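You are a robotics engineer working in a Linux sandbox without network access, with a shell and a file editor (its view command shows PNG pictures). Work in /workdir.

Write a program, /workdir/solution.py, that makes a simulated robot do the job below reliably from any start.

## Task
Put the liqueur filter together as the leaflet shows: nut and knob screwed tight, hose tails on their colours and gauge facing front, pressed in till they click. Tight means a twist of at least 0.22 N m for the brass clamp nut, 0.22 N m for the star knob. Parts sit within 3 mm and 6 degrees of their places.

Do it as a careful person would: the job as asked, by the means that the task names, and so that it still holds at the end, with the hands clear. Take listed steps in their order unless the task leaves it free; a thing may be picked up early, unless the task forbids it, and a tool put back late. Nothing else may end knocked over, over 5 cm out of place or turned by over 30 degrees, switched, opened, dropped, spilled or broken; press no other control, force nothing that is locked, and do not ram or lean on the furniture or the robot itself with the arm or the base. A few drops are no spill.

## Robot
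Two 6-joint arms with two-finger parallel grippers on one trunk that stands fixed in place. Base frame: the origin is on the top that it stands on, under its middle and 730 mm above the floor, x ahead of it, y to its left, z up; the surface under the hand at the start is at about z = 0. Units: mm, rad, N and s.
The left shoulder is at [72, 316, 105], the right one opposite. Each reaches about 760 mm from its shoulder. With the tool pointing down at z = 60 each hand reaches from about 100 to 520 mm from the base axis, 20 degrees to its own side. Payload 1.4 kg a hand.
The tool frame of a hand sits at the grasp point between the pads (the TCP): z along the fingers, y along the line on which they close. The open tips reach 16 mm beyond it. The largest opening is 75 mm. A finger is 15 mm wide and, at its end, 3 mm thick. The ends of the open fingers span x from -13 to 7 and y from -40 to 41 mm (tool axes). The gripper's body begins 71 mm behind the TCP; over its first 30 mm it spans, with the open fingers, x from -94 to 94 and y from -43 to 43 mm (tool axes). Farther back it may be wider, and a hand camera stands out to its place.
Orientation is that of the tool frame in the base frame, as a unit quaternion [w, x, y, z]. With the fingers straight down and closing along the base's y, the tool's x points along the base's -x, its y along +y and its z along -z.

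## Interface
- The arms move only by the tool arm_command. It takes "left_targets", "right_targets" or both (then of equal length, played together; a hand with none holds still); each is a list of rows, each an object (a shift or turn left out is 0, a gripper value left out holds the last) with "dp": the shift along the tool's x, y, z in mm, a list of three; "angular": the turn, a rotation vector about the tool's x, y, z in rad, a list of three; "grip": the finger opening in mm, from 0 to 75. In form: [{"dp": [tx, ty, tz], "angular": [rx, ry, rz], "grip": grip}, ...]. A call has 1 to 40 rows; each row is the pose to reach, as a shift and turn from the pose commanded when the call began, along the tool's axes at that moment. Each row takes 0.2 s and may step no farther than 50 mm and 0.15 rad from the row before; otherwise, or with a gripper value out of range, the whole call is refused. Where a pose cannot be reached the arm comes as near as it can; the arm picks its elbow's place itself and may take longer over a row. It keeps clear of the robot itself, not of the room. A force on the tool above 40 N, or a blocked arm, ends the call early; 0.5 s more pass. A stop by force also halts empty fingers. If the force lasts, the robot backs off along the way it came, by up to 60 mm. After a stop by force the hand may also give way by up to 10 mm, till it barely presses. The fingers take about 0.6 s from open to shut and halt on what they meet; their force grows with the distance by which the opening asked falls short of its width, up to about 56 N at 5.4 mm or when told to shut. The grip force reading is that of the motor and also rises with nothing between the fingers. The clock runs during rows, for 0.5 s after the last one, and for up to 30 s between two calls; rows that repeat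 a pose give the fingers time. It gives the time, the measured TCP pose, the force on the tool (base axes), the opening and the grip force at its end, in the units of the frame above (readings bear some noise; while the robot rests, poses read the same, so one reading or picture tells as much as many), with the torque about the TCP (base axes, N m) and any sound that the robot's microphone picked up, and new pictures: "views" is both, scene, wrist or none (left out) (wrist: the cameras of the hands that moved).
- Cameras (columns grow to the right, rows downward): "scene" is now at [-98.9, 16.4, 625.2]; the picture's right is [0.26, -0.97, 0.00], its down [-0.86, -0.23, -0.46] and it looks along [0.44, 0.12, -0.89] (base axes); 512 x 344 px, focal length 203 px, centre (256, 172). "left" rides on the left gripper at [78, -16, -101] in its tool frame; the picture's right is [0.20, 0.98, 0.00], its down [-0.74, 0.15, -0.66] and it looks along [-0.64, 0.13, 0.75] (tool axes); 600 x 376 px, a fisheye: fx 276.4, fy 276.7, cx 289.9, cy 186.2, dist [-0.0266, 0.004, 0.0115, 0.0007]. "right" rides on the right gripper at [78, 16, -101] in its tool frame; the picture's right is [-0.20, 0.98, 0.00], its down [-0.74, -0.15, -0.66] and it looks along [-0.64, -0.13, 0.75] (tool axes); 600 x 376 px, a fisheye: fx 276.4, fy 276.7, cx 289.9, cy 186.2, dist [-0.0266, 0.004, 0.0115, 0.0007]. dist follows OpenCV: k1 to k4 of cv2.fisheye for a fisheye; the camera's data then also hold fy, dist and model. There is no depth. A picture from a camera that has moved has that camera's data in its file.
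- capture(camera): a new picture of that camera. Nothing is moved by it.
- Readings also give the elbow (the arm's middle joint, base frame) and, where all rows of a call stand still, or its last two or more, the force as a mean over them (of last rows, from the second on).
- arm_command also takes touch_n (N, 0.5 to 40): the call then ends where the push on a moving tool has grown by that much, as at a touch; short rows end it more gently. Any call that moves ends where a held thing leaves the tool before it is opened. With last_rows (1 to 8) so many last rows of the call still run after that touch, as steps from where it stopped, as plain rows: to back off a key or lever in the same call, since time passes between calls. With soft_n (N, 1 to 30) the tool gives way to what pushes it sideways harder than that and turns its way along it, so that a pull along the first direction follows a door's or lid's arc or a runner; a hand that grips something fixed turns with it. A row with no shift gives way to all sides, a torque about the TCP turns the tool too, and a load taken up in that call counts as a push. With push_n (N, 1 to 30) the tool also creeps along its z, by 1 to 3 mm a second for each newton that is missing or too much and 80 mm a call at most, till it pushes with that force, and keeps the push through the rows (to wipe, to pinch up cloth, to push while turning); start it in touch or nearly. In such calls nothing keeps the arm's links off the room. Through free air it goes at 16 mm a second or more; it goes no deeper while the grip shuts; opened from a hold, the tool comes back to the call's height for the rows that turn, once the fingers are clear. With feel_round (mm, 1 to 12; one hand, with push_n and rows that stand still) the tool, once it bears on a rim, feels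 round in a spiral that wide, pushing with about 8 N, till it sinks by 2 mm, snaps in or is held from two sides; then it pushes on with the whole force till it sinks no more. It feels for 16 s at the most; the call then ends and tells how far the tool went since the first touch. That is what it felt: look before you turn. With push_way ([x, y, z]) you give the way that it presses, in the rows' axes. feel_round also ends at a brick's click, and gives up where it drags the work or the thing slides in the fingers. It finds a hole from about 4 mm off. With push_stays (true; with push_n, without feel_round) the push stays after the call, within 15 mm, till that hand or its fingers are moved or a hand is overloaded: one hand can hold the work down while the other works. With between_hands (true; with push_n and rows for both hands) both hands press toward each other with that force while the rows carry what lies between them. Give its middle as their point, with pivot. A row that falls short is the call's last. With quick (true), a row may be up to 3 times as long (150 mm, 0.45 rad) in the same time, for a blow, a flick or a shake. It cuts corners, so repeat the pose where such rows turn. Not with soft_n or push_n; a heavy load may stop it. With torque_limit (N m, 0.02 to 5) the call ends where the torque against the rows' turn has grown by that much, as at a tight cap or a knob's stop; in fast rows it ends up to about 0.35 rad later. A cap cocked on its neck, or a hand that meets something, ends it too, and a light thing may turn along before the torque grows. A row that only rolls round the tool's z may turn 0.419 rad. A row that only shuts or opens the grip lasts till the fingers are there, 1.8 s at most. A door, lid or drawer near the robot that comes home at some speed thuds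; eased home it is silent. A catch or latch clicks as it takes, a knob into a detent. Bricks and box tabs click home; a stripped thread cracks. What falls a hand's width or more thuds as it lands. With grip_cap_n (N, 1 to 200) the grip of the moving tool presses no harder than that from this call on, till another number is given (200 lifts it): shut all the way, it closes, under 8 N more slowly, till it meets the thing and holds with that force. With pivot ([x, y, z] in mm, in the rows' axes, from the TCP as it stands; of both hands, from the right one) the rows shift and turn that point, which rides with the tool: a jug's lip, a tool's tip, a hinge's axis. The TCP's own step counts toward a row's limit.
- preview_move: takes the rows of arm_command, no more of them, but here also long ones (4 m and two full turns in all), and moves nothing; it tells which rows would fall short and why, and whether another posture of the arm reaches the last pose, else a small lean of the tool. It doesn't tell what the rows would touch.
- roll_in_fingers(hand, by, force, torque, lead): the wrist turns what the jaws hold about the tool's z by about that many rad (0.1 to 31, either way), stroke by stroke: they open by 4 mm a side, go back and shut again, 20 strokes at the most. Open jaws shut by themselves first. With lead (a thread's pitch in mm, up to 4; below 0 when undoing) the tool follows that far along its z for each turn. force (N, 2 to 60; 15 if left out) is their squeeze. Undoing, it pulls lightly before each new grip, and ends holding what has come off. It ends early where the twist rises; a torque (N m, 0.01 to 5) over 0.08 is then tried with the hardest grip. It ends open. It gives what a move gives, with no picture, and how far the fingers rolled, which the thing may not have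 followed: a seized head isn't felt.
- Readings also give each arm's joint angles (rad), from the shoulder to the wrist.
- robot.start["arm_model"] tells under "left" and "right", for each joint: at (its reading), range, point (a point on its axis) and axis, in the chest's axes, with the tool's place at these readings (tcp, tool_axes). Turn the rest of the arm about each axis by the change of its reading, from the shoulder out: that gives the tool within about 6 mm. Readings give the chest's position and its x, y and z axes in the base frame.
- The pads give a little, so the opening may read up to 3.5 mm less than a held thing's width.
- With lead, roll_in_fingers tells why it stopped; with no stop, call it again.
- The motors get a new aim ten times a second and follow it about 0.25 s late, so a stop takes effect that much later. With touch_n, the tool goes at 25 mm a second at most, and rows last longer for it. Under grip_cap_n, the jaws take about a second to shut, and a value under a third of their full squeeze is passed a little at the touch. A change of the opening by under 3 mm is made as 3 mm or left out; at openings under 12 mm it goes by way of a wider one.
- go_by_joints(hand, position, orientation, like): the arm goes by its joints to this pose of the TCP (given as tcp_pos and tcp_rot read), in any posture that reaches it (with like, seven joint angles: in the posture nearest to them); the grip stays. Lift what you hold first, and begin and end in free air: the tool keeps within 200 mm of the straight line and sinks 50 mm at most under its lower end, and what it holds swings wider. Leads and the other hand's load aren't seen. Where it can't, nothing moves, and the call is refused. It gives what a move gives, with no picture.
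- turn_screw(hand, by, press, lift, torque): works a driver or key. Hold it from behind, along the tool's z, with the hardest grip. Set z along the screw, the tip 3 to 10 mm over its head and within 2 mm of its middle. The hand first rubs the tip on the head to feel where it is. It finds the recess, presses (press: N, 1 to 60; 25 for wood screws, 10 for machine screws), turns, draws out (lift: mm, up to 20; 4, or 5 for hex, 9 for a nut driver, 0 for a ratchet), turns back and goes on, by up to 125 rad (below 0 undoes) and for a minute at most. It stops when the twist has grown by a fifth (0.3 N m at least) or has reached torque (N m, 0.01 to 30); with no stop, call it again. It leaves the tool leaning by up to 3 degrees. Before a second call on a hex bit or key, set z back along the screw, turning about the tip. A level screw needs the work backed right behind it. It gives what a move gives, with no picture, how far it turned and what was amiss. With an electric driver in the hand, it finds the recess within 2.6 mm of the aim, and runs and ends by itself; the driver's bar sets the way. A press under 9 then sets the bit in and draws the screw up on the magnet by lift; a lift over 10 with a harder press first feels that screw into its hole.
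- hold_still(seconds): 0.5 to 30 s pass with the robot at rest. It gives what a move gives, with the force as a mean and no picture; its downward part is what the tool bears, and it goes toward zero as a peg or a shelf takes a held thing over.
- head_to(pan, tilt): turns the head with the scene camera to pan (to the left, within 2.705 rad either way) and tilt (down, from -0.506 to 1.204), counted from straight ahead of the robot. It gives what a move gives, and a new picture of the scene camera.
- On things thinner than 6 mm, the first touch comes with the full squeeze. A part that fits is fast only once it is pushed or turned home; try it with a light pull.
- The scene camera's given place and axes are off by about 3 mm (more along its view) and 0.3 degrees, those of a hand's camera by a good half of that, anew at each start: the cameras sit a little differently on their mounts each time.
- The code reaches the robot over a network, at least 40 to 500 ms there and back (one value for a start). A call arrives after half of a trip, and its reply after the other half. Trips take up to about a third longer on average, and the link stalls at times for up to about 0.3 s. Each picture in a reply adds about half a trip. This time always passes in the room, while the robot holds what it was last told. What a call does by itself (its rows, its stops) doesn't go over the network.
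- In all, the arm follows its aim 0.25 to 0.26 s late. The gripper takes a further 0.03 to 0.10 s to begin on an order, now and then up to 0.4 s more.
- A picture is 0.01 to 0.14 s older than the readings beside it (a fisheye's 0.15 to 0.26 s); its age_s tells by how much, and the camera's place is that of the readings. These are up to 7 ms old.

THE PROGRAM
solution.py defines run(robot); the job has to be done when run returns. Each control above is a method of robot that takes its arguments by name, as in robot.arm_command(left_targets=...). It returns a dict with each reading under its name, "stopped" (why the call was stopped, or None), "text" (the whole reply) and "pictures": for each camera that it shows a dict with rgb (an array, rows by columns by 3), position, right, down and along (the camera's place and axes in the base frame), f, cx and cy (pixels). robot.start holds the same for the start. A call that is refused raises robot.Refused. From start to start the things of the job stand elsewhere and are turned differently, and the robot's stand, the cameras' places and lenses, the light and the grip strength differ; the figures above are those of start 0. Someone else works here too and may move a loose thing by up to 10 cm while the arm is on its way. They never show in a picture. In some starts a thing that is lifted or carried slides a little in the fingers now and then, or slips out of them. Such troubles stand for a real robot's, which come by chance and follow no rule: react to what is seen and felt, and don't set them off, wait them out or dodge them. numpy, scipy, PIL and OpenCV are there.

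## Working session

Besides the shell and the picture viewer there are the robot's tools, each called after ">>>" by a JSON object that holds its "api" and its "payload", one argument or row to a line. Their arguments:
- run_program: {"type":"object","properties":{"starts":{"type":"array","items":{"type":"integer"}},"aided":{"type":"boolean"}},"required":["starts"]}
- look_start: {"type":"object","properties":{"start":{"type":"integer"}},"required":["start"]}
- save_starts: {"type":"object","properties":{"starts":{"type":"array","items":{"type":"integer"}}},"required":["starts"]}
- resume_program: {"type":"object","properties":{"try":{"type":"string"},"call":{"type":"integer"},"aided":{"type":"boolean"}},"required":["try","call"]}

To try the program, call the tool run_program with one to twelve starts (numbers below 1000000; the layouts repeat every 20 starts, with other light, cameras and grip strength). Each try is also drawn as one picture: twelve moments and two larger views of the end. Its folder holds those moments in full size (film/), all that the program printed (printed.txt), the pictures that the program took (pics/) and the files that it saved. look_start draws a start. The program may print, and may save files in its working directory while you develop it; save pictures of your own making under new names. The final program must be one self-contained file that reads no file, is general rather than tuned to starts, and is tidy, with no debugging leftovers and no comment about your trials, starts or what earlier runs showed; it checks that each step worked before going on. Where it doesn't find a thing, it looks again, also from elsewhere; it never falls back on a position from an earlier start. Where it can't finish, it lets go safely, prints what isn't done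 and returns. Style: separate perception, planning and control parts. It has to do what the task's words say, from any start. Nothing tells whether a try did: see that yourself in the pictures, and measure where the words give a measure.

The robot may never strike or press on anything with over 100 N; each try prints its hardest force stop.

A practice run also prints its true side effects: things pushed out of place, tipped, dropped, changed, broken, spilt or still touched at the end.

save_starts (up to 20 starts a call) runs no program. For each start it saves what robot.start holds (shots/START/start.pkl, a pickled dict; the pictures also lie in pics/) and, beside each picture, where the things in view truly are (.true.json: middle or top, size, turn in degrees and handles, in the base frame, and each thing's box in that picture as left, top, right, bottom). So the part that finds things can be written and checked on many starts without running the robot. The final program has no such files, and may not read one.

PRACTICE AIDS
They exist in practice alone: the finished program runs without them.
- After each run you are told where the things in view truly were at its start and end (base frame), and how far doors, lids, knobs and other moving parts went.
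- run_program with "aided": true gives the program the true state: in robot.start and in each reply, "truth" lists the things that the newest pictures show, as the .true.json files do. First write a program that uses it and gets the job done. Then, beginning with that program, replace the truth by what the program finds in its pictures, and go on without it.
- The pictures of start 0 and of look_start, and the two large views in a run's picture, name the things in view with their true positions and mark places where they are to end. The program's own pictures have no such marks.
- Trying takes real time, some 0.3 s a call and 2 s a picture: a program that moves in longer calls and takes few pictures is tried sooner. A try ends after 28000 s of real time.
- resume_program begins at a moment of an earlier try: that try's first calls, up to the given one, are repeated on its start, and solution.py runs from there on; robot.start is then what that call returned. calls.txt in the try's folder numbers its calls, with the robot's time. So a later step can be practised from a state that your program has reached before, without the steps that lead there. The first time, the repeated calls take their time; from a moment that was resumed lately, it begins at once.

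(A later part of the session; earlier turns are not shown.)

```bash
cd /workdir && cat src/g_job.py
```

```text
from f_scout import *
# ======================================================================================
# The job
# ======================================================================================


class Job(Scout):
    """The leaflet's steps, each with its checks and its retries."""

    TRIES, TWIST = 9, 0.45
    ASIDES = (0, 1.8, -1.8, 0, 3.2, -3.2)

    def __init__(self, robot):
        super().__init__(robot)
        self.shunned, self.last_seen = [], {}

    # ---------------------------------------------------------------- getting ready

    def bring_base(self):
        """Slides the base by its sleeve to where the hands can work on it from above."""
        world = self.world
        for _ in range(5):
            shift, gain = base_shift(world, self.arms)
            note("spot", world.base.p, world.base.yaw, shift, gain)
            if gain < 1.2:
                return
            arm, R = haul_grip(world, self.arms, world.base.p + shift)
            self.park(arm.other)
            ready = arm.joints(sleeve_hold(world.base.p, R).shifted(-R[:, 2] * 80), 0)
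            self.see_base(self.look(arm, self.travel(arm, ready, 50)))
            arm.settle(sleeve_hold(world.base.p, R), 1.5)
            arm.squeeze(200)
            arm.haul(sleeve_hold(world.base.p + shift + unit(shift) * 8, R))
            world.move_base(Pose(arm.pose((-4, 0, -6)), world.base.R))
            arm.release(60)
            arm.line(arm.pose.shifted(-R[:, 2] * 60 + UP * 60), 25)
            self.park(arm)
            world.move_base(self.locate_base() or world.base)

    # ---------------------------------------------------------------- taking and putting down

    def grip(self, move):
        """Shuts the fingers on a part, guided by the hand's camera."""
        arm, part, grasp = move.arm, move.part, move.grasp

        def target(back=0.0):
            return part.pose @ grasp.tool @ Pose(-UP * back)

        self.park(arm.other)
        self.shunned.append((arm, target()))
        self.see_part(self.look(arm, self.travel(arm, arm.joints(target(APPROACH), 0), grasp.opening)), part, 10)
        self.see_part(self.look(arm, arm.settle(target(26), 3, views="wrist")), part, 6)
        skim = 2.0 * (Space(self.world, arm).over_floor(target(), grasp.opening) < 2)
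        arm.line(target().shifted(-UP * skim), 5, dither=True)
        held, arrived = arm.pose.inv @ part.pose, norm(arm.pose.p - target().p) < 7
        note("at", arm.pose.minus(target()) * DEG)
        if arrived:
            arm.squeeze(part.kind.squeeze)
        note("width", arm.width, arm.reading("grip_force"))
        if not arrived or not -7 < arm.width - grasp.width < 4:
            arm.release(grasp.opening)
            self.withdraw(arm)
            raise self.world.lose(part, "the fingers missed")
        self.world.parts.remove(part)
        part.pose, arm.load, arm.held_width = centred(held, grasp), part, arm.width
        self.shunned.pop()

    def take(self, move):
        arm = move.arm
        self.grip(move)
        reply = arm.line(arm.pose.shifted(UP * 25), 10, rest=1, views="wrist")
        if reply["short"] or not self.see_load(arm, self.look(arm, reply)):
            raise Trouble(f"the {move.part.kind.name} did not come up with the hand")

    def let_go(self, arm, pose, mounted):
        """Opens the hand and takes it away; the load is noted at a pose. Gives the view of it."""
        part = arm.load
        arm.release(opened(arm.held_width + 2))
        part.pose, part.mounted = pose, mounted
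        self.world.parts.append(part)
        return self.look(arm, self.withdraw(arm), part)

    def hover(self, arm, pose, height):
        """Brings the load to a little more than a height over a pose."""
        tool = pose.shifted(UP * height) @ arm.load.pose.inv
        q = arm.joints(tool, -0.02)
        self.park(arm.other)
        return self.travel(arm, None if q is None else raised(arm, q, tool.p[2] + 12))

    def way_to(self, arm, goal):
        """How the load, as it is held, can be brought to a goal; or None."""
        spaces = (Space(self.world, arm, other_parked=True, slack=slack) for slack in (0, 1))
        return next(filter(None, (placing(space, arm.load.pose, arm.held_width, goal) for space in spaces)), None)

    def put_down(self, arm, *goals):
        """Sets the load on the table or stands it in a port: at the first of some goals that it can get to."""
        part = arm.load
        goal, way = next(((goal, way) for goal in goals for way in [self.way_to(arm, goal)] if way), (None, None))
        if not way:
            raise Trouble(f"the {part.kind.name} cannot be put down as it is held")
        if goal.on_base:
            self.enter_port(arm, way.seat, goal.entry)
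        else:
            self.see_load(arm, self.look(arm, self.hover(arm, way.seat, goal.entry)))
            arm.settle(way.seat.shifted(UP * (way.release + 12)) @ part.pose.inv, 2)
            arm.carry(way.seat.shifted(UP * (way.release - 2)), 3, dither=True)
        self.see_part(self.let_go(arm, arm.pose @ part.pose, False), part, 8)
        part.pose = squared(part.kind, part.pose)

    def refuges(self, arm):
        """The goals at which a hand can get rid of its load, the best first."""
        world, part = self.world, arm.load
        goals = [stand_goal(world, part)] * (part.kind in FITTINGS)
        for lies, drop in ((part.kind.lies, 9), ([(arm.pose @ part.pose).R, hand_turn(0, 10) @ part.pose.R], 24)):
            goals.append(Goal(table_seats(world, [arm], part, lies), 40, drop, on_base=False))
        return goals

    def next_move(self, kind, goal):
        """Finds a part of a kind and plans its next move toward a goal."""
        world = self.world
        if kind in self.last_seen or not world.loose(kind):
            self.search(kind, self.last_seen.pop(kind, None))
        if not world.loose(kind):
            raise Trouble(f"the {kind.name} is nowhere to be seen")
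        planners = (Planner(world, self.arms, self.shunned, slack) for slack in (0, 0.6))
        move = next(filter(None, (planner.next_move(world.loose(kind), goal) for planner in planners)), None)
        if not move:
            raise world.lose(world.loose(kind)[0], "no hand can take")
        note("plan", kind.name, move.part.middle, move.arm.hand, move.cost, move.grasp.family, move.grasp.opening, "direct" if move.goal is goal else "stand" if move.goal.on_base else "table")
        return move

    def fetch(self, kind, goal):
        """Gets a part into a hand so that it can go to its goal. Gives the arm and the way."""
        for _ in range(6):
            for arm in self.arms:
                if arm.load:
                    way = arm.load.kind is kind and self.way_to(arm, goal)
                    if way:
                        return arm, way
                    self.put_down(arm, *self.refuges(arm))
            move = self.next_move(kind, goal)
            self.take(move)
            if move.goal is not goal:
                self.put_down(move.arm, move.goal, *self.refuges(move.arm))
        raise Trouble(f"no grasp of the {kind.name} would do")

    def line_up(self, arm, seat, height, reply=None, aside=0.0, tolerance=1.0):
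        """Steers the load by sight to a height over a seat on the base; gives the seat as last seen.

        The camera is least sure of how far away the seat is, so a new try aims a little nearer or farther.
        """
        def aimed(reply):
            seen = self.aim(arm, reply, seat)
            return seen.shifted(unit(flat(seen.p - arm.pose(arm.mount.p))) * aside)

        load, seen = arm.load, aimed(reply)
        for _ in range(4):
            reply = arm.settle(seen.shifted(UP * height) @ load.pose.inv, tries=1, views="wrist")
            if reply["short"]:
                raise Trouble(f"the hand with the {load.kind.name} was stopped")
            seen = aimed(reply)
            off = (arm.pose @ load.pose).minus(seen.shifted(UP * height))
            note("off", off * DEG)
            if norm(off[:2]) < tolerance and abs(off[2]) < 2.5 and norm(off[3:]) < 0.04:
                break
        return seen

    # ---------------------------------------------------------------- the steps

    def stack(self, kind, height, drop):
        """Lets a part down over the rod."""
        world, goal = self.world, rod_goal(height, drop)
        if kind in self.last_seen and self.find_on_rod(kind, height):
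            return
        hanging = [part for part in world.loose(kind) if norm(flat(part.pose.p - world.base.p)) < 9]
        if hanging:
            move = Planner(world, self.arms, self.shunned, 0.6).direct(hanging[0], goal)
            if not move:
                raise Trouble(f"no hand can free the {kind.name} on the rod")
            self.grip(move)
            arm = move.arm
            arm.stir(arm.pose.shifted(-UP * 4), 4, 4)
        else:
            arm, way = self.fetch(kind, goal)
            self.thread_on(arm, way, goal.entry)
        part = arm.load
        if not self.is_seated(self.let_go(arm, world.base @ Pose(UP * height), True), part):
            raise world.lose(part, "the rod does not show")

    def thread_on(self, arm, way, entry):
        """Takes the load down along the rod, stirring it past the sleeve's shoulder, where it could catch.

        The seal and the bowl are wide enough to be lined up on the way down.
        """
        def sinks_to(z):
            held = part.pose
            reply = arm.line(tool.shifted(UP * z), 5, dither=True, views="wrist")
            if reply["stopped"] and not arm.holds():
                raise Trouble(f"the {kind.name} slipped out of the hand")
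            seen = self.see_load(arm, self.look(arm, reply))
            lag = (arm.pose @ part.pose).p[2] - seat.p[2] - z
            note("down", z, lag, between(held.axis, part.pose.axis), arm.reading("ft_force"))
            return seen and lag < 4 and between(held.axis, part.pose.axis) < 5

        part, kind = arm.load, arm.load.kind
        reply, heights = self.hover(arm, self.world.base @ way.seat, entry), {SEAL: (42,), BOWL: (74, 42)}.get(kind, ())
        top = min([entry, *heights])
        if heights:
            seat = self.aim(arm, reply, way.seat)
            arm.settle(seat.shifted(UP * entry) @ part.pose.inv, 3)
        else:
            seat = self.line_up(arm, way.seat, entry, reply, tolerance=1.0 if kind is NUT else 1.6)
        try:
            for height in heights:
                reply = arm.carry(seat.shifted(UP * height), 8, dither=True, views="wrist")
                seat = self.line_up(arm, way.seat, height, reply, tolerance=1.0 if height == top else 2.5)
            tool, shoulder = seat @ part.pose.inv, SLEEVE_TOP - way.seat.p[2]
            if top - 22 > way.release and not sinks_to(top - 22):
                raise Trouble(f"the {kind.name} caught on the rod")
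            if kind in STACK and way.release < shoulder:
                arm.line(tool.shifted(UP * (shoulder + 4)), 5, dither=True)
                arm.stir(tool.shifted(UP * max(shoulder - 4, way.release)), 4, min(7, shoulder + 3 - way.release))
            sinks_to(way.release)
        except Trouble:
            arm.line(arm.pose.shifted(UP * (seat.p[2] + entry - (arm.pose @ part.pose).p[2])), 10)
            raise

    def find_on_rod(self, kind, height):
        """Tells whether a missing part has come to rest at its place; takes note if it hangs higher on the rod."""
        world = self.world
        part = Part(kind, world.base @ Pose(UP * height), True)
        if norm(flat(self.last_seen[kind] - part.pose.p)) > 70:
            return False
        views = self.look_at(world.base.p, (-12, 12))
        if not views or not all([self.is_seated(view, part) for view in views]):
            fits = [track(view, part, world.base @ Pose(UP * z)) for view in views for z in (SLEEVE_TOP, THREAD_TOP)]
            note("hanging", [(round(fit.score, 2), world.base.inv(fit.pose.p)) for fit in fits])
            fits = [fit for fit in fits if fit.score > 0.55 and fit.pose.p[2] > height + 2.5 and kind in STACK]
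            if not fits:
                return False
            part = Part(kind, squared(kind, max(fits, key=lambda fit: fit.score).pose))
        world.parts.append(part)
        del self.last_seen[kind]
        return part.mounted

    def start_knob(self):
        """Sets the knob on the rod's end and turns it until its thread holds."""
        goal = rod_goal(KNOB_SEAT, THREAD_TRAVEL, 70)
        arm, way = self.fetch(KNOB, goal)
        reply = self.hover(arm, self.world.base @ way.seat, goal.entry)
        for aside in self.ASIDES:
            seat, reply = self.line_up(arm, way.seat, goal.entry, reply, aside, 0.8), None
            arm.carry(seat.shifted(UP * 4), 1.5, dither=True)
            start, middle = arm.pose, arm.pose(arm.load.pose.p)
            note("knob at", middle - seat.p)
            path = [arm.joints(start.turned(spin(UP, -angle), middle), -0.04) for angle in range(5, 71, 5)]
            arm.follow([arm.q] + [q for q in path if q is not None], 30, push=-UP * 6)
            if not arm.gives_to_pull(6):
                self.let_go(arm, self.world.base @ Pose(UP * (KNOB_SEAT + THREAD_TRAVEL)), True)
                return
            arm.line(arm.pose.shifted(UP * 6), 5)
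        raise Trouble("the knob's thread did not take")

    def tighten(self, kind, seat, height, depth):
        """Screws a part down stroke by stroke, held at a height and so deep between the pads, till it is tight."""
        world, part = self.world, self.world.mounted(kind)[0]
        strokes = plan_strokes(world, self.arms, world.base(UP * height), depth)
        arm = strokes.arm
        note("strokes", arm.hand, strokes.pitch, strokes.sweep)
        self.park(arm.other)
        ready = raised(arm, arm.joints(strokes.tool(0), 0), height + 35)
        strokes.point = self.see_base(self.look(arm, self.travel(arm, ready, 58)))(UP * height)
        arm.settle(strokes.tool(0), 1.0)
        tight = False
        for _ in range(int(3600 / (2 * strokes.sweep))):
            arm.follow(strokes.arc(strokes.sweep), 40)
            arm.squeeze(15)
            if not 30 < arm.width < 44:
                break
            stopped = arm.follow(strokes.arc(-strokes.sweep, strokes.sweep / 90), 30, torque_limit=0.2)["stopped"]
            note("stroke", round(strokes.angle), arm.width, stopped, arm.reading("ft_force"), arm.reading("wrist_torque")[2])
            arm.stay(grip=52)
            tight = bool(stopped) and self.pull_tight(strokes)
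            if tight:
                break
        arm.release(58)
        arm.follow(strokes.arc(0), 40)
        self.withdraw(arm)
        if not tight:
            raise Trouble(f"the {kind.name} did not get tight")
        part.pose = world.base @ Pose(UP * seat)

    def pull_tight(self, strokes):
        """Turns on in small steps with the hardest grip; tells whether the wanted twist was reached."""
        arm, half = strokes.arm, min(strokes.sweep, 30)
        arm.follow(strokes.arc(half + 6), 40)
        idle = arm.follow(strokes.arc(half), 10, rest=2)[arm.hand + "_wrist_torque"][2]
        arm.squeeze(200)
        for angle in np.arange(half - 2, -half, -2.0):
            arm.follow([arm.joints(strokes.tool(angle), -0.1)], rest=2)
            twist = arm.reading("wrist_torque")[2] - max(idle, 0)
            note("twist", round(strokes.angle, 1), idle, twist, arm.width)
            if twist > self.TWIST:
                break
        arm.relax()
        arm.stay(grip=52)
        return twist > self.TWIST

    def enter_port(self, arm, seat, entry):
        """Brings the held fitting's spigot into its port. Gives the seat as it was seen."""
        def height():
            return (arm.pose @ arm.load.pose).p[2] - seen.p[2]

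        arm.squeeze(200)
        reply = self.hover(arm, self.world.base @ seat, entry)
        for aside in self.ASIDES:
            seen, reply = self.line_up(arm, seat, 17, reply, aside, 0.8), None
            arm.carry(seen.shifted(UP * 3), 1.2, dither=True)
            note("entered", height())
            if height() > 6:
                arm.carry(seen.shifted(UP * 6), 2, push=-UP * 9, rest=2)
                arm.relax()
                note("pushed", height())
            if height() < 8:
                return seen
            arm.carry(seen.shifted(UP * 19), 4)
        raise Trouble(f"the {arm.load.kind.name} did not enter its port")

    def plug(self, kind):
        """Presses a fitting into its port till it clicks."""
        goal = port_goal(kind)
        arm, way = self.fetch(kind, goal)
        part, clicks = arm.load, self.link.clicks
        seat = self.enter_port(arm, way.seat, goal.entry)
        for force in (6, 12, 17, 22, 27, 31, 35):
            if self.link.clicks == clicks:
                arm.line(seat @ part.pose.inv, 3, push=-UP * force, rest=2)
                note("press", force, (arm.pose @ part.pose).minus(seat) * DEG, arm.reading("ft_force"))
        arm.relax()
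        if self.link.clicks == clicks:
            arm.line(arm.pose.shifted(UP * 25), 5)
            raise Trouble(f"the {kind.name} did not click")
        self.is_seated(self.let_go(arm, self.world.base @ way.seat, True), part)

    def steps(self):
        """What is to be done, in the leaflet's order."""
        def step(name, action, *arguments):
            return name, lambda: action(*arguments)

        steps = [step("find the parts", self.survey), step("draw the base near", self.bring_base),
                 step("lay in the seal", self.stack, SEAL, DECK, 32)]
        for i, (kind, height) in enumerate(zip(STACK, STACK_HEIGHTS)):
            steps.append(step(f"stack {kind.name} {i // 2 + 1}", self.stack, kind, height, max(SLEEVE_TOP + 2 - height, 4)))
        steps += [step("put on the clamp nut", self.stack, NUT, NUT_SEAT + THREAD_TRAVEL + 2, 6),
                  step("tighten the clamp nut", self.tighten, NUT, NUT_SEAT, NUT_SEAT + 11, 8),
                  step("put on the bowl", self.stack, BOWL, BOWL_SEAT, 4),
                  step("start the star knob", self.start_knob),
                  step("tighten the star knob", self.tighten, KNOB, KNOB_SEAT, KNOB_SEAT + 20, -3)]
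        return steps + [step(f"press in the {kind.name}", self.plug, kind) for kind in FITTINGS]

    # ---------------------------------------------------------------- when things go wrong

    def recover(self, trouble):
        """Takes note of what was lost, gets the hands clear and checks where the base stands."""
        if isinstance(trouble, Lost):
            self.last_seen[trouble.kind] = trouble.place
        for arm in self.arms:
            if arm.push.any():
                arm.relax()
            if arm.load and not arm.holds():
                self.last_seen[arm.load.kind] = arm.pose.p
                arm.load, arm.sag = None, np.zeros(6)
            self.park(arm)
        base = self.world.base and self.locate_base()
        if base and (norm(base.p - self.world.base.p) > 10 or abs(wrap(base.yaw - self.world.base.yaw)) > 5):
            self.world.move_base(base)

    def attempt(self, name, action):
        """Tries a step until it works; tells whether it did."""
        trouble = None
        for _ in range(self.TRIES):
            try:
                if trouble:
                    self.recover(trouble)
                action()
                return True
            except Exception as new:
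                trouble = new
                print(f"{name}: {trouble}")
                note("TROUBLE", name, trouble if isinstance(trouble, Trouble) else "CRASH " + TB())
        return False

    def finish(self):
        """Sets down whatever is still held and takes the hands clear."""
        for arm in self.arms:
            if arm.load:
                self.attempt("set down a part", lambda: arm.load and self.put_down(arm, *self.refuges(arm)))
            self.attempt("take the hand clear", lambda: self.park(arm))

    def work(self):
        """Goes through the steps. Each needs those before it, except that no fitting needs another."""
        steps = self.steps()
        ordered, free = steps[:-len(FITTINGS)], steps[-len(FITTINGS):]
        self.raise_arms()
        done = list(takewhile(lambda step: self.attempt(*step), ordered))
        if done == ordered:
            done += [step for step in free if self.attempt(*step)]
        self.finish()
        undone = [step[0] for step in steps if step not in done]
        print("Not done: " + ", ".join(undone) if undone else "The filter is put together.")


def run(robot):
    Job(robot).work()
```

```bash
cd /workdir && cat lg.sh show.py stub.sh && cat devrun.py && ls runs/044_start217 | head -20
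```

```text
#!/bin/bash
# lg.sh RUN : summary of troubles (repeats folded)
for d in /workdir/runs/$1_start*; do echo "== $(basename $d) $(tail -1 $d/printed.txt) $(grep END $d/log.txt)"; grep -E "TROUBLE|CRASH|STOPPED|Error" $d/log.txt | sed 's/; the commanded.*//; s/stopped in row//; s/TROUBLE //' | uniq -c -f1 | sed 's/^ *1  */ /; s/^ *\([0-9]\)  */ x\1 /' | cut -c1-${2:-130} | head -${3:-14}; done
"""show.py RUN pics [cols size crop]: sheet of kept pictures with overlays"""
import sys,glob,pickle,cv2,numpy as np; sys.path.insert(0,"/workdir/src")
from dev import sheet
def show(specs,cols=4,size=400,R=None,marks=True):
    ims=[]
    for spec in specs.split('+'):
        run,idx=spec.split(':'); d=sorted(glob.glob(f'/workdir/runs/{run.replace("s","_start")}'))[-1]; K=pickle.load(open(d+'/kept.pkl','rb'))
        for i in (range(len(K)) if idx=='all' else [j for a in idx.split(',') for j in (range(int(a.split('-')[0]),min(len(K),int(a.split('-')[-1])+1)))]):
            _,tag,P,_,U=K[i][:5]; rgb=cv2.imdecode(P['rgb'],1); A=np.vstack(U) if U and sum(map(len,U)) else None
            c=(A.min(0)+A.max(0))/2 if A is not None else np.array([290,200.]); r=R or (max(50,(A.max(0)-A.min(0)).max()*.8) if A is not None else 190)
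            k=size/2/r; M=np.array([[k,0,size/2-k*c[0]],[0,k,size/2-k*c[1]]]); im=cv2.warpAffine(rgb,M,(size,size),flags=cv2.INTER_CUBIC)
            if A is not None and marks:
                for u in A[::2]*k+M[:,2]: cv2.circle(im,tuple((u*4).round().astype(int)),3,(255,0,255),-1,cv2.LINE_AA,2)
            cv2.putText(im,f'{run}:{i} {tag}',(3,14),0,.45,(255,255,0),1,cv2.LINE_AA); ims.append(im)
    sheet(ims,min(cols,len(ims)),'/workdir/v/a.png')
if __name__=='__main__':
    a=sys.argv[1:]; show(a[0],*[int(x) for x in a[1:]])
#!/bin/bash
# stub.sh "args of devrun.main after robot"
printf 'import sys; sys.path.insert(0,"/workdir")\nimport devrun\ndef run(robot): devrun.main(robot%s)\n' "${1:+, $1}" > /workdir/solution.py; cat /workdir/solution.py
"""Development wrapper: notes, kept pictures, checkpoints, truth comparisons."""
import sys,builtins,pickle,time,traceback,os; sys.path.insert(0,"/workdir/src"); sys.path.insert(0,"/workdir")
import numpy as np,cv2
np.set_printoptions(precision=1,suppress=True,linewidth=200)
LOG=[]; KEPT=[]; CLOCK=[None]; TRUTH={}; STOP=[None]
def note(*a):
    t=CLOCK[0].readings['t'] if CLOCK[0] else 0
    LOG.append('%5.0f '%t+' '.join('%.2f'%x if isinstance(x,float) else str(x) for x in a).replace('array','').replace('np.float64',''))
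def keep(v,items=(),tag=''):
    P=dict(v.picture); P['rgb']=cv2.imencode('.png',P['rgb'])[1]
    KEPT.append((len(LOG),tag,P,(v.pose.p,v.pose.R),[v.project(p(v.visible_edges(s,p)[0])) for s,p in items],
                 dict(tool=v.tool,angles=v.angles,items=[(SHN.get(id(s)),p) for s,p in items],blockers=[(SHN.get(id(s),HANDW.get(id(s))),p) for s,p in v.blockers],truth=TRUTH.get('last'))))
    if LOG: LOG[-1]+=' #%d'%(len(KEPT)-1)
builtins.TB=traceback.format_exc; builtins.note=note; builtins.keep=keep; builtins.DEG=np.array([1,1,1,57.3,57.3,57.3])
from g_job import *
import c_vision,e_control,b_models
NAMES={'bowl seal':SEAL,'drain disc':DISC,'filter pad':PAD,'brass clamp nut':NUT,'star knob':KNOB,'filter bowl':BOWL,'blue hose tail':BLUE,'yellow hose tail':YELLOW,'pressure gauge':GAUGE}
RN={v:k for k,v in NAMES.items()}
SHN={id(k.shape):k.name for k in KINDS}; SHN.update({id(BASE):'base',id(NECK):'neck'}); HANDW={}
_hs=e_control.hand_shape
def hs(h,w):
    s=_hs(h,w); HANDW[id(s)]=(h,w); return s
e_control.hand_shape=hs
def shape_of(n): return hs(*n) if isinstance(n,tuple) else {'base':BASE,'neck':NECK,**{k.name:k.shape for k in KINDS}}[n]
def kept_view(K):
    P=dict(K[2]); P['rgb']=cv2.imdecode(P['rgb'],1); X=K[5]
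    return View(P,Pose(*K[3]),[(shape_of(n),p) for n,p in X['blockers']],X['tool'])
TRACE=[]; _call=Link.call
def traced(self,name,**k):
    r=_call(self,name,**k); h=k.get('hand') or ('left' if 'left_targets' in k else 'right' if 'right_targets' in k else None)
    if r.get('truth') and r.get('pictures'):
        TRUTH['last']=r['truth']
        for x in r['truth']:
            if x['name']=='filter base': TRUTH['base']=x
    if h:
        odd={a:b for a,b in r.items() if not a.startswith(('left_','right_','chest','head')) and 'allow a turn' not in a and a not in('t','text','pictures','truth','stopped')}
        TRACE.append('%d %.1f %s %s n%d %s -> p%s w%.1f g%.0f F%s T%s %s %s'%(len(TRACE),r['t'],name[:4],h[0],len(k.get(h+'_targets',[])),{a:b for a,b in k.items() if 'targets' not in a and a not in('hand','like','position','orientation','views')} or '',np.array(r[h+'_tcp_pos']),r[h+'_grip_width'],r[h+'_grip_force'],np.array(r[h+'_ft_force']),r[h+'_wrist_torque'],r['stopped'] or '',odd or ''))
        if r['stopped'] and 'torque_limit' not in k: note('STOPPED',r['stopped'][:150])
        if r.get('heard'): note('HEARD',r['heard'])
    else: TRACE.append('%d %s'%(len(TRACE),name))
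    return r
Link.call=traced
def true_of(kind,near):
    xs=[x for x in TRUTH.get('last',[]) if x['name']==RN[kind]]
    return min(xs,key=lambda x:norm(vec(*x['centre'])-near),default=None)
def tell(tag,kind,middle,ref=None):
    x=true_of(kind,middle)
    if x and 'base' in TRUTH:
        b=TRUTH['base']; B=Pose(flat(b['centre']),spin(UP,b['yaw'])); c=vec(*x['centre'])
        note('   TRUE',tag,kind.name,(c-middle) if ref is None else B.inv(c)-ref*[1,1,0],'tilt',x.get('tilt'),'yaw',round(wrap(x['yaw']-b['yaw'])),x.get('foot_top_z'))
_lu=Job.line_up
def lu(self,arm,seat,*a,**k):
    r=_lu(self,arm,seat,*a,**k); tell('lined',arm.load.kind,arm.pose(arm.load.middle),seat.p); return r
Job.line_up=lu
_lg=Job.let_go
def lg(self,arm,pose,mounted):
    part=arm.load; r=_lg(self,arm,pose,mounted); tell('let go',part.kind,part.middle,self.world.base.inv(pose.p) if mounted else None); return r
Job.let_go=lg
def checkpoint(job,name):
    pk=lambda p:p and (p.kind.name,p.pose,p.mounted); w=job.world
    st={k:v for k,v in job.link.start.items() if k not in('truth','pictures')}; st['pictures']={h:{k:v for k,v in p.items() if k!='rgb'} for h,p in job.link.start['pictures'].items()}
    CKS[name]=pickle.dumps((st,{k:v for k,v in job.link.readings.items() if k not in('truth','pictures')},[{k:(pk(v) if k=='load' else v) for k,v in vars(a).items() if k not in('link','other')} for a in job.arms],
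        dict(base=w.base,parts=[pk(p) for p in w.parts],boards=[(s is BOWL_BOARD,p) for s,p in w.boards])))
CKS={}
def restore(robot,path,index):
    st,rd,A,W=pickle.loads(pickle.load(open(path+'/cks.pkl','rb'))[index]); up=lambda p:p and Part([k for k in KINDS if k.name==p[0]][0],p[1],p[2])
    class R: start=st
    job=Job(R); job.link.readings.update(rd)
    if robot: job.link.robot=robot; job.link.readings.update(robot.start)
    for a,d in zip(job.arms,A): vars(a).update(d); a.load=up(a.load)
    w=job.world; w.base=W['base']; w.parts=[up(p) for p in W['parts']]; w.add_boards([(BOWL_BOARD if b else DISC_BOARD,p) for b,p in W['boards']]); return job
def ghost(job):
    w=job.world
    for k,z in ((BOWL,BOWL_SEAT),(KNOB,KNOB_SEAT)): w.parts.append(Part(k,w.base@Pose(UP*z),True))
def main(robot,path=None,first=0,last=99,skip=()):
    job=restore(robot,path,first) if path else Job(robot); CLOCK[0]=job.link; t0=time.process_time(); said=builtins.print; builtins.print=lambda *a,**k:None; out='done'
    try:
        if not path: job.raise_arms()
        for i,(name,action) in enumerate(job.steps()):
            if i in skip:
                if i==14: ghost(job)
            elif first<=i<=last:
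                checkpoint(job,i); note('STEP',i,name,'t=%.1f'%job.link.readings['t'])
                if not job.attempt(name,action):
                    out='FAILED '+name
                    if i<15: break
        checkpoint(job,last+1); note('END','t=%.1f'%job.link.readings['t'])
        if last==99: job.finish()
    except Exception: note('CRASH',traceback.format_exc()); out='CRASH'
    builtins.print=said
    open('trace.txt','w').write('\n'.join(TRACE)+'\n'); open('log.txt','w').write('\n'.join(LOG)+'\n'); pickle.dump(CKS,open('cks.pkl','wb')); pickle.dump(KEPT,open('kept.pkl','wb')); print(out,'cpu %.0f'%(time.process_time()-t0))
calls.txt
cks.pkl
film
film.png
kept.pkl
log.txt
pics
printed.txt
solution.py
trace.txt
```

```bash
cd /workdir && grep -n "STEP\|TROUBLE" runs/044_start217/log.txt | cut -c1-160 | tail -25; echo; grep -n "STEP\|TROUBLE" runs/044_start218/log.txt | cut -c1-160 | tail -25
```

```text
1:    6 STEP 0 find the parts t=5.9
61:   76 STEP 1 draw the base near t=76.4
67:  135 STEP 2 lay in the seal t=135.3
89:  196 STEP 3 stack drain disc 1 t=196.1
109:  258 STEP 4 stack filter pad 1 t=258.0
132:  322 STEP 5 stack drain disc 2 t=322.5
136:  333 TROUBLE stack drain disc 2 something has moved the drain disc
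159:  401 STEP 6 stack filter pad 2 t=401.4
182:  470 STEP 7 stack drain disc 3 t=470.0
202:  527 STEP 8 stack filter pad 3 t=527.0
222:  584 STEP 9 stack drain disc 4 t=583.6
228:  609 TROUBLE stack drain disc 4 the drain disc did not come up with the hand
230:  612 TROUBLE stack drain disc 4 the left arm was stopped on its way
245:  660 STEP 10 put on the clamp nut t=659.9
274:  718 STEP 11 tighten the clamp nut t=718.4
294:  979 STEP 12 put on the bowl t=978.8
317: 1045 TROUBLE put on the bowl the bowl caught on the rod
344: 1105 TROUBLE put on the bowl the bowl caught on the rod
371: 1166 TROUBLE put on the bowl the bowl caught on the rod
398: 1226 TROUBLE put on the bowl the bowl caught on the rod
425: 1286 TROUBLE put on the bowl the bowl caught on the rod
452: 1352 TROUBLE put on the bowl the bowl caught on the rod
455: 1356 TROUBLE put on the bowl the right arm was stopped on its way
461: 1378 TROUBLE put on the bowl the camera does not find the bowl
477: 1535 TROUBLE put on the bowl the bowl is nowhere to be seen

1:    6 STEP 0 find the parts t=6.4
62:   94 STEP 1 draw the base near t=93.9
64:   94 STEP 2 lay in the seal t=93.9
87:  178 STEP 3 stack drain disc 1 t=178.4
110:  248 STEP 4 stack filter pad 1 t=247.9
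133:  312 TROUBLE stack filter pad 1 the rod does not show the filter pad
169:  591 STEP 5 stack drain disc 2 t=591.1
189:  647 STEP 6 stack filter pad 2 t=646.8
209:  701 STEP 7 stack drain disc 3 t=700.8
229:  756 STEP 8 stack filter pad 3 t=756.5
233:  919 TROUBLE stack filter pad 3 the filter pad is nowhere to be seen
239: 1090 TROUBLE stack filter pad 3 the filter pad is nowhere to be seen
245: 1261 TROUBLE stack filter pad 3 the filter pad is nowhere to be seen
250: 1431 TROUBLE stack filter pad 3 the filter pad is nowhere to be seen
255: 1602 TROUBLE stack filter pad 3 the filter pad is nowhere to be seen
260: 1774 TROUBLE stack filter pad 3 the filter pad is nowhere to be seen
265: 1944 TROUBLE stack filter pad 3 the filter pad is nowhere to be seen
271: 2114 TROUBLE stack filter pad 3 the filter pad is nowhere to be seen
276: 2284 TROUBLE stack filter pad 3 the filter pad is nowhere to be seen
```

```bash
cd /workdir && sed -n 294,345p runs/044_start217/log.txt | cut -c1-170; sed -n 445,462p runs/044_start217/log.txt | cut -c1-170; echo; sed -n 108,170p runs/044_start218/log.txt | cut -c1-170
```

```text
  979 STEP 12 put on the bowl t=978.8
  979 plan bowl [ 337.9 -258.7   58.4] right 3.27 (48, 95) 52 direct
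  988 see bowl 0.68 0.60 0.83 [ 6.   1.6 -0.9  0.3 -0.4  0. ] #134
  993 see bowl 0.65 0.55 0.83 [-0.4  0.6  0.9  0.1  0.1  0. ] #135
  998 at [ 0.7 -0.   1.8 -0.  -0.1  0. ]
 1000 width 26.90 31.10
 1002 load 0.55 0.67 [ 2.3 -1.  -1.8  0.2  1.2 -0.2] #136
 1009 load 0.54 0.67 [ 0.3  0.1 -0.2 -0.2  0.5  0.2] #137
 1009 base 0.00 0.00 0 [0. 0. 0. 0. 0. 0.] #138
 1023 load 0.60 0.67 [ 0.3  0.3 -0.2 -0.1 -0.   0.2] #139
 1023 base 0.60 0.06 48 [ 0.2  1.7 -0.4  0.2  0.2  0. ] #140
 1027 load 0.57 0.67 [ 0.2 -0.  -0.2  0.   0.1 -0. ] #141
 1027 base 0.59 0.07 54 [2.9 5.2 0.9 0.2 0.4 0. ] #142
 1027 off [ 1.8 -1.  -0.3 -0.2 -0.2 -0.1]
 1027    TRUE lined bowl [ -0.6   2.1 169. ] tilt 2 yaw 162 [115.0, 223.0]
 1032 load 0.56 0.67 [ 0.   1.7 -0.2 -0.1  0.3  0.2] #143
 1032 base 0.76 0.11 87 [2.6 4.8 0.3 0.3 0.2 0.1] #144
 1036 load 0.56 0.67 [-0.1 -0.   0.   0.  -0.  -0. ] #145
 1036 base 0.63 0.08 65 [-1.2  0.3 -0.2  0.2  0.2  0.1] #146
 1036 off [-0.5 -0.5  1.7  0.4  0.  -0.1]
 1036    TRUE lined bowl [ -0.8  -2.1 139. ] tilt 2 yaw 162 [85.0, 193.0]
 1041 load 0.55 0.67 [ 0.1  0.1 -0.2 -0.1  0.   0.1] #147
 1041 down 20 12.73 0.13 [-2.0, -3.8, 1.5]
 1045 TROUBLE put on the bowl the bowl caught on the rod
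 1053 located 0.80 [274.7 149.8   0.1] 136.83
 1061 load 0.57 0.66 [ 1.1 -0.6 -1.4  0.1  0.5 -0.1] #148
 1061 base 0.00 0.00 0 [0. 0. 0. 0. 0. 0.] #149
 1071 load 0.65 0.66 [ 0.1  0.3 -0.1 -0.2  0.2  0.2] #150
 1071 base 0.65 0.06 50 [1.8 2.  0.2 0.1 0.3 0. ] #151
 1075 load 0.64 0.66 [ 0.2  0.2 -0.2 -0.2  0.   0.2] #152
 1075 base 0.61 0.05 43 [-1.7 -2.5 -0.6  0.2  0.1  0. ] #153
 1075 off [ 1.3 -1.4  0.1 -0.1 -0.1 -0.3]
 1075    TRUE lined bowl [  0.5  -5.  169. ] tilt 2 yaw 167 [115.0, 224.0]
 1080 load 0.65 0.67 [ 0.6 -0.4 -1.1  0.3  0.5 -0.3] #154
 1080 base 0.73 0.08 67 [-0.4 -0.2  0.   0.3  0.3  0.1] #155
 1084 load 0.65 0.66 [ 0.3 -0.4 -0.4  0.2  0.3 -0.2] #156
 1084 base 0.65 0.08 65 [-1.3  0.8  1.6  0.3  0.7 -0.5] #157
 1084 off [-0.5 -1.1  0.6  0.   0.4  0.1]
 1089 load 0.67 0.66 [ 0.3 -0.2 -0.5  0.1  0.2 -0.1] #158
 1089 base 0.71 0.08 64 [ 0.5 -0.2  0.2  0.3  0.3  0. ] #159
 1089 off [-1.  -0.7  0.2 -0.6 -0.4  0.2]
 1093 load 0.64 0.66 [ 0.2 -0.2 -0.2  0.1  0.  -0.1] #160
 1093 base 0.69 0.08 66 [-0.4  0.7  0.9  0.2  0.5 -0.4] #161
 1093 off [-0.1 -1.4 -1.6 -0.1 -0.2  0.4]
 1097 load 0.57 0.67 [-0.3 -0.5 -0.1  0.3 -0.6 -0.3] #162
 1097 base 0.69 0.08 65 [ 0.3 -0.7 -0.1  0.3  0.2  0.6] #163
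 1097 off [ 0.2  0.3 -0.5  0.  -0.2 -0.5]
 1097    TRUE lined bowl [  1.3  -4.3 136. ] tilt 1 yaw 169 [82.0, 189.0]
 1102 load 0.58 0.66 [-0.1 -0.5 -1.3  0.1  0.7 -0.1] #164
 1102 down 20 16.23 0.76 [0.0, -0.8, 2.3]
 1105 TROUBLE put on the bowl the bowl caught on the rod
 1114 located 0.80 [274.8 149.8   0.1] 136.81
 1338 off [ 5.4 14.6 18.3  4.3 -1.3  0. ]
 1342 load 0.54 0.67 [-0.9 -0.2 -0.   0.1 -0.7 -0.1] #230
 1342 base 0.58 0.05 43 [-3.9 -4.4  0.2 -0.   0.  -0. ] #231
 1342 off [ 7.8 18.3 17.7  4.5 -2.1 -0.1]
 1342    TRUE lined bowl [  4.3 -19.3 154. ] tilt 5 yaw 170 [97.0, 211.0]
 1348 load 0.48 0.61 [-1.1  0.  -2.8  0.1  0.4 -0.1] #232
 1348 down 20 13.29 0.42 [0.1, -0.3, 4.3]
 1352 TROUBLE put on the bowl the bowl caught on the rod
 1355 STOPPED stopped in row 8 (right hand): the held thing left the tool; the commanded pose is now the measured one
 1356 short stopped in row 8 (right hand): the held thing left the tool; the commanded pose is now the measured one []
 1356 TROUBLE put on the bowl the right arm was stopped on its way
 1361 located 0.80 [274.8 149.7   0.1] 136.80 #233 #234
 1368 rate bowl [167.2 167.2  60.9] 11 0.34 1
 1368 found bowl [(([167.2, 166.1,  61.6]), 12)]
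 1368 plan bowl [167.2 166.1  61.6] right 4.80 (20, 95) 52 table
 1378 see bowl 0.00 0.20 1.00 [-0.6  6.7  5.5  0.7  0.6  0.1] #235
 1378 TROUBLE put on the bowl the camera does not find the bowl
 1384 located 0.80 [274.8 149.7   0.1] 136.85 #236 #237

  248 base 0.80 0.74 528 [-1.1 -0.8  2.5 -0.6  0.4 -0. ] #46
  248 seated 0.82 0.64 1.00 [ 1.   0.5  1.1 -0.   0.1 -0.2] #47
  248 STEP 4 stack filter pad 1 t=247.9
  248 plan filter pad [335.7 143.6  16.5] left 0.70 (35, 3) 75 direct
  258 see filter pad 0.89 0.87 1.00 [ 0.  -0.4  1.1 -0.1  0.1 -0. ] #48
  263 see filter pad 0.90 0.87 1.00 [ 0.3  0.   0.  -0.1  0.1  0. ] #49
  268 at [-0.3 -0.8  0.1 -0.2  0.   0.1]
  270 width 55.60 5.80
  272 load 0.91 0.85 [ 0.2 -0.1 -0.7  0.2  0.2 -0.1] #50
  277 load 0.75 0.84 [-0.1  0.   0.2  0.1  0.1 -0. ] #51
  277 base 0.71 0.30 251 [-1.  -1.   0.  -0.6  0.7 -0.1] #52
  281 load 0.78 0.86 [ 0.2 -0.1 -0.4  0.1 -0.  -0. ] #53
  281 base 0.76 0.37 308 [-0.1  0.5  1.1 -0.7  0.6  0.1] #54
  281 off [-0.5 -0.3 -3.6  0.2  0.4 -0.2]
  285 load 0.77 0.84 [-0.1  0.   0.2 -0.   0.   0. ] #55
  285 base 0.79 0.34 283 [-0.4 -0.8  0.8 -0.7  0.7 -0.1] #56
  285 off [ 0.1  0.6  1.6 -0.1 -0.1  0.1]
  285    TRUE lined filter pad [  2.   0. 172.] tilt 0 yaw 165 [170.0, 175.0]
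  290 load 0.78 0.84 [-0.3 -0.1  0.5  0.2  0.  -0.1] #57
  290 down 85.90 0.71 0.21 [-0.1, -0.2, 1.2]
  309 load 0.47 0.83 [10.4  7.7  6.3 -1.7 27.9 -1.9] #58
  309 down 6.22 0.61 27.85 [-1.1, 1.2, 2.2]
  312    TRUE let go filter pad [ 1.  1. 96.] tilt 33 yaw 154 [73.0, 118.0]
  312 base 0.81 0.67 555 [-0.   0.4  1.3 -0.5  0.7  0.1] #59
  312 seated -0.00 0.55 0.80 [-0.4  1.1 -3.   0.3  0.6 -0.7] #60
  312 TROUBLE stack filter pad 1 the rod does not show the filter pad
  321 located 0.78 [356.1 -40.2   0.1] -89.92
  328 base 0.72 0.71 634 [-0.7  0.9 -2.2 -0.1  0.3 -0. ] #61
  328 seated -0.06 0.47 0.29 [-1.4 -1.9 -0.5  0.1 -0.  -0.1] #62
  328 base 0.75 0.80 714 [ 0.3  0.9 -0.4  0.   0.3 -0. ] #63
  328 seated -0.02 0.44 0.79 [-2.3 -1.  -1.  -0.2  0.1  0.1] #64
  328 hanging [((0.0), ([-4.3, -6.2, 98.5])), ((0.0), ([  1.3, -10.2, 103.7])), ((0.0), ([ -1.5,  10.7, 100.2])), ((0.0), ([  3.5,   3.8, 105.8]))] #65 #66
  333 rate filter pad [462.3  33.2  18. ] 5 0.00 0
  333 found filter pad []
  391 found filter pad []
  408 found filter pad []
  469 found filter pad []
  516 found filter pad []
  526 found filter pad []
  526 plan filter pad [333.  324.6  16.1] left 0.77 (35, 3) 75 direct
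  535 see filter pad 0.87 0.87 1.00 [ 1.2 -0.7  1.2 -0.   0.1  0. ] #67
  540 see filter pad 0.84 0.88 1.00 [-0.4  0.3 -0.2  0.   0.1 -0. ] #68
  545 at [-0.4  0.2 -0.4 -0.1  0.2  0.1]
  547 width 52.80 9.20
  549 load 0.85 0.81 [-0.8  0.  -0.2 -0.1  0.1  0.1] #69
  555 load 0.69 0.79 [-0.3  0.1  0.5  0.   0.  -0. ] #70
  555 base 0.69 0.35 295 [ 0.6 -1.8  0.6 -0.6  0.8 -0. ] #71
  560 load 0.71 0.79 [-0.  -0.1  0.2  0.2 -0.  -0.1] #72
  560 base 0.72 0.38 319 [-0.   0.1  0.8 -0.6  0.7 -0. ] #73
  560 off [ 0.2 -0.9 -2.6  0.1  0.6  0.1]
  564 load 0.71 0.79 [ 0.   0.1 -0.1 -0.  -0.   0. ] #74
  564 base 0.71 0.37 307 [ 0.4  0.1  0.9 -0.7  0.6  0.1] #75
  564 off [-0.2 -1.1  0.2 -0.  -0.1 -0.2]
  564    TRUE lined filter pad [  3.  -1. 171.] tilt 0 yaw 113 [169.0, 173.0]
  568 load 0.63 0.80 [ 0.1 -0.1 -0.1  0.1  0.1 -0.1] #76
  568 down 85.90 -1.39 0.12 [-0.9, 1.2, -0.4]
  588 load 0.58 0.79 [-0.2 -0.   0.3 -0.1 -0.1  0. ] #77
  588 down 6.22 3.57 0.14 [-0.2, 0.4, 0.5]
  591    TRUE let go filter pad [ 1.  0. 64.] tilt 0 yaw 157 [62.0, 66.0]
  591 base 0.78 0.70 577 [-0.9 -0.2  1.  -0.5  0.7 -0. ] #78
  591 seated 0.95 0.66 1.00 [ 2.2 -1.3  3.2 -0.4 -0.4  0.7] #79
  591 STEP 5 stack drain disc 2 t=591.1
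  591 plan drain disc [409.1 235.2   9.9] left 0.43 (35, 8.5) 75 direct
```

```bash
cd /workdir && python3 show.py 044s218:57,58,60,62,64,77,79 4 380 80
```

```text
(no output)
```

View /workdir/v/a.png

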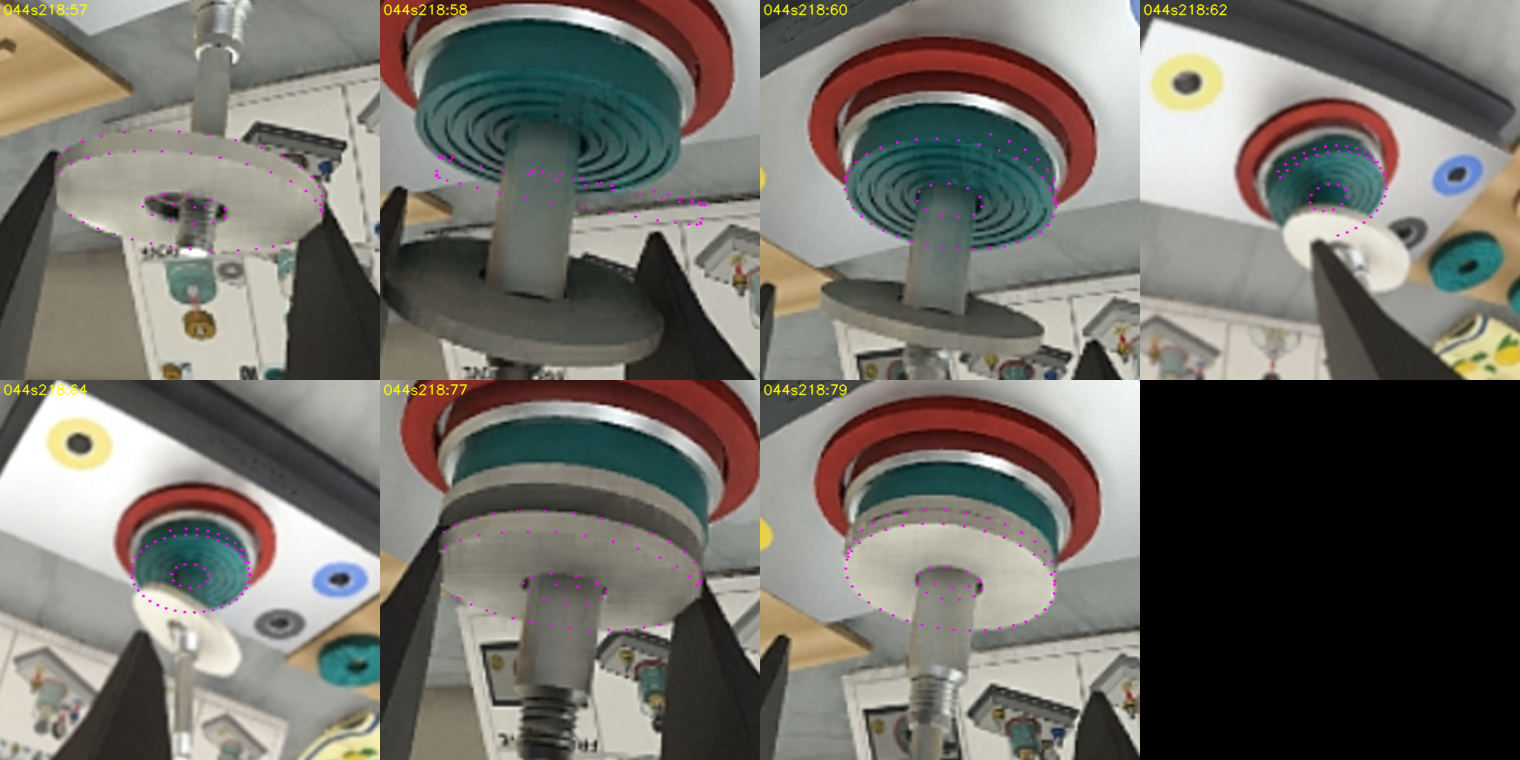

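```bash
cd /workdir && python3 show.py 044s217:140,145,146,147,163,164 3 500 190
```

```text
(no output)
```

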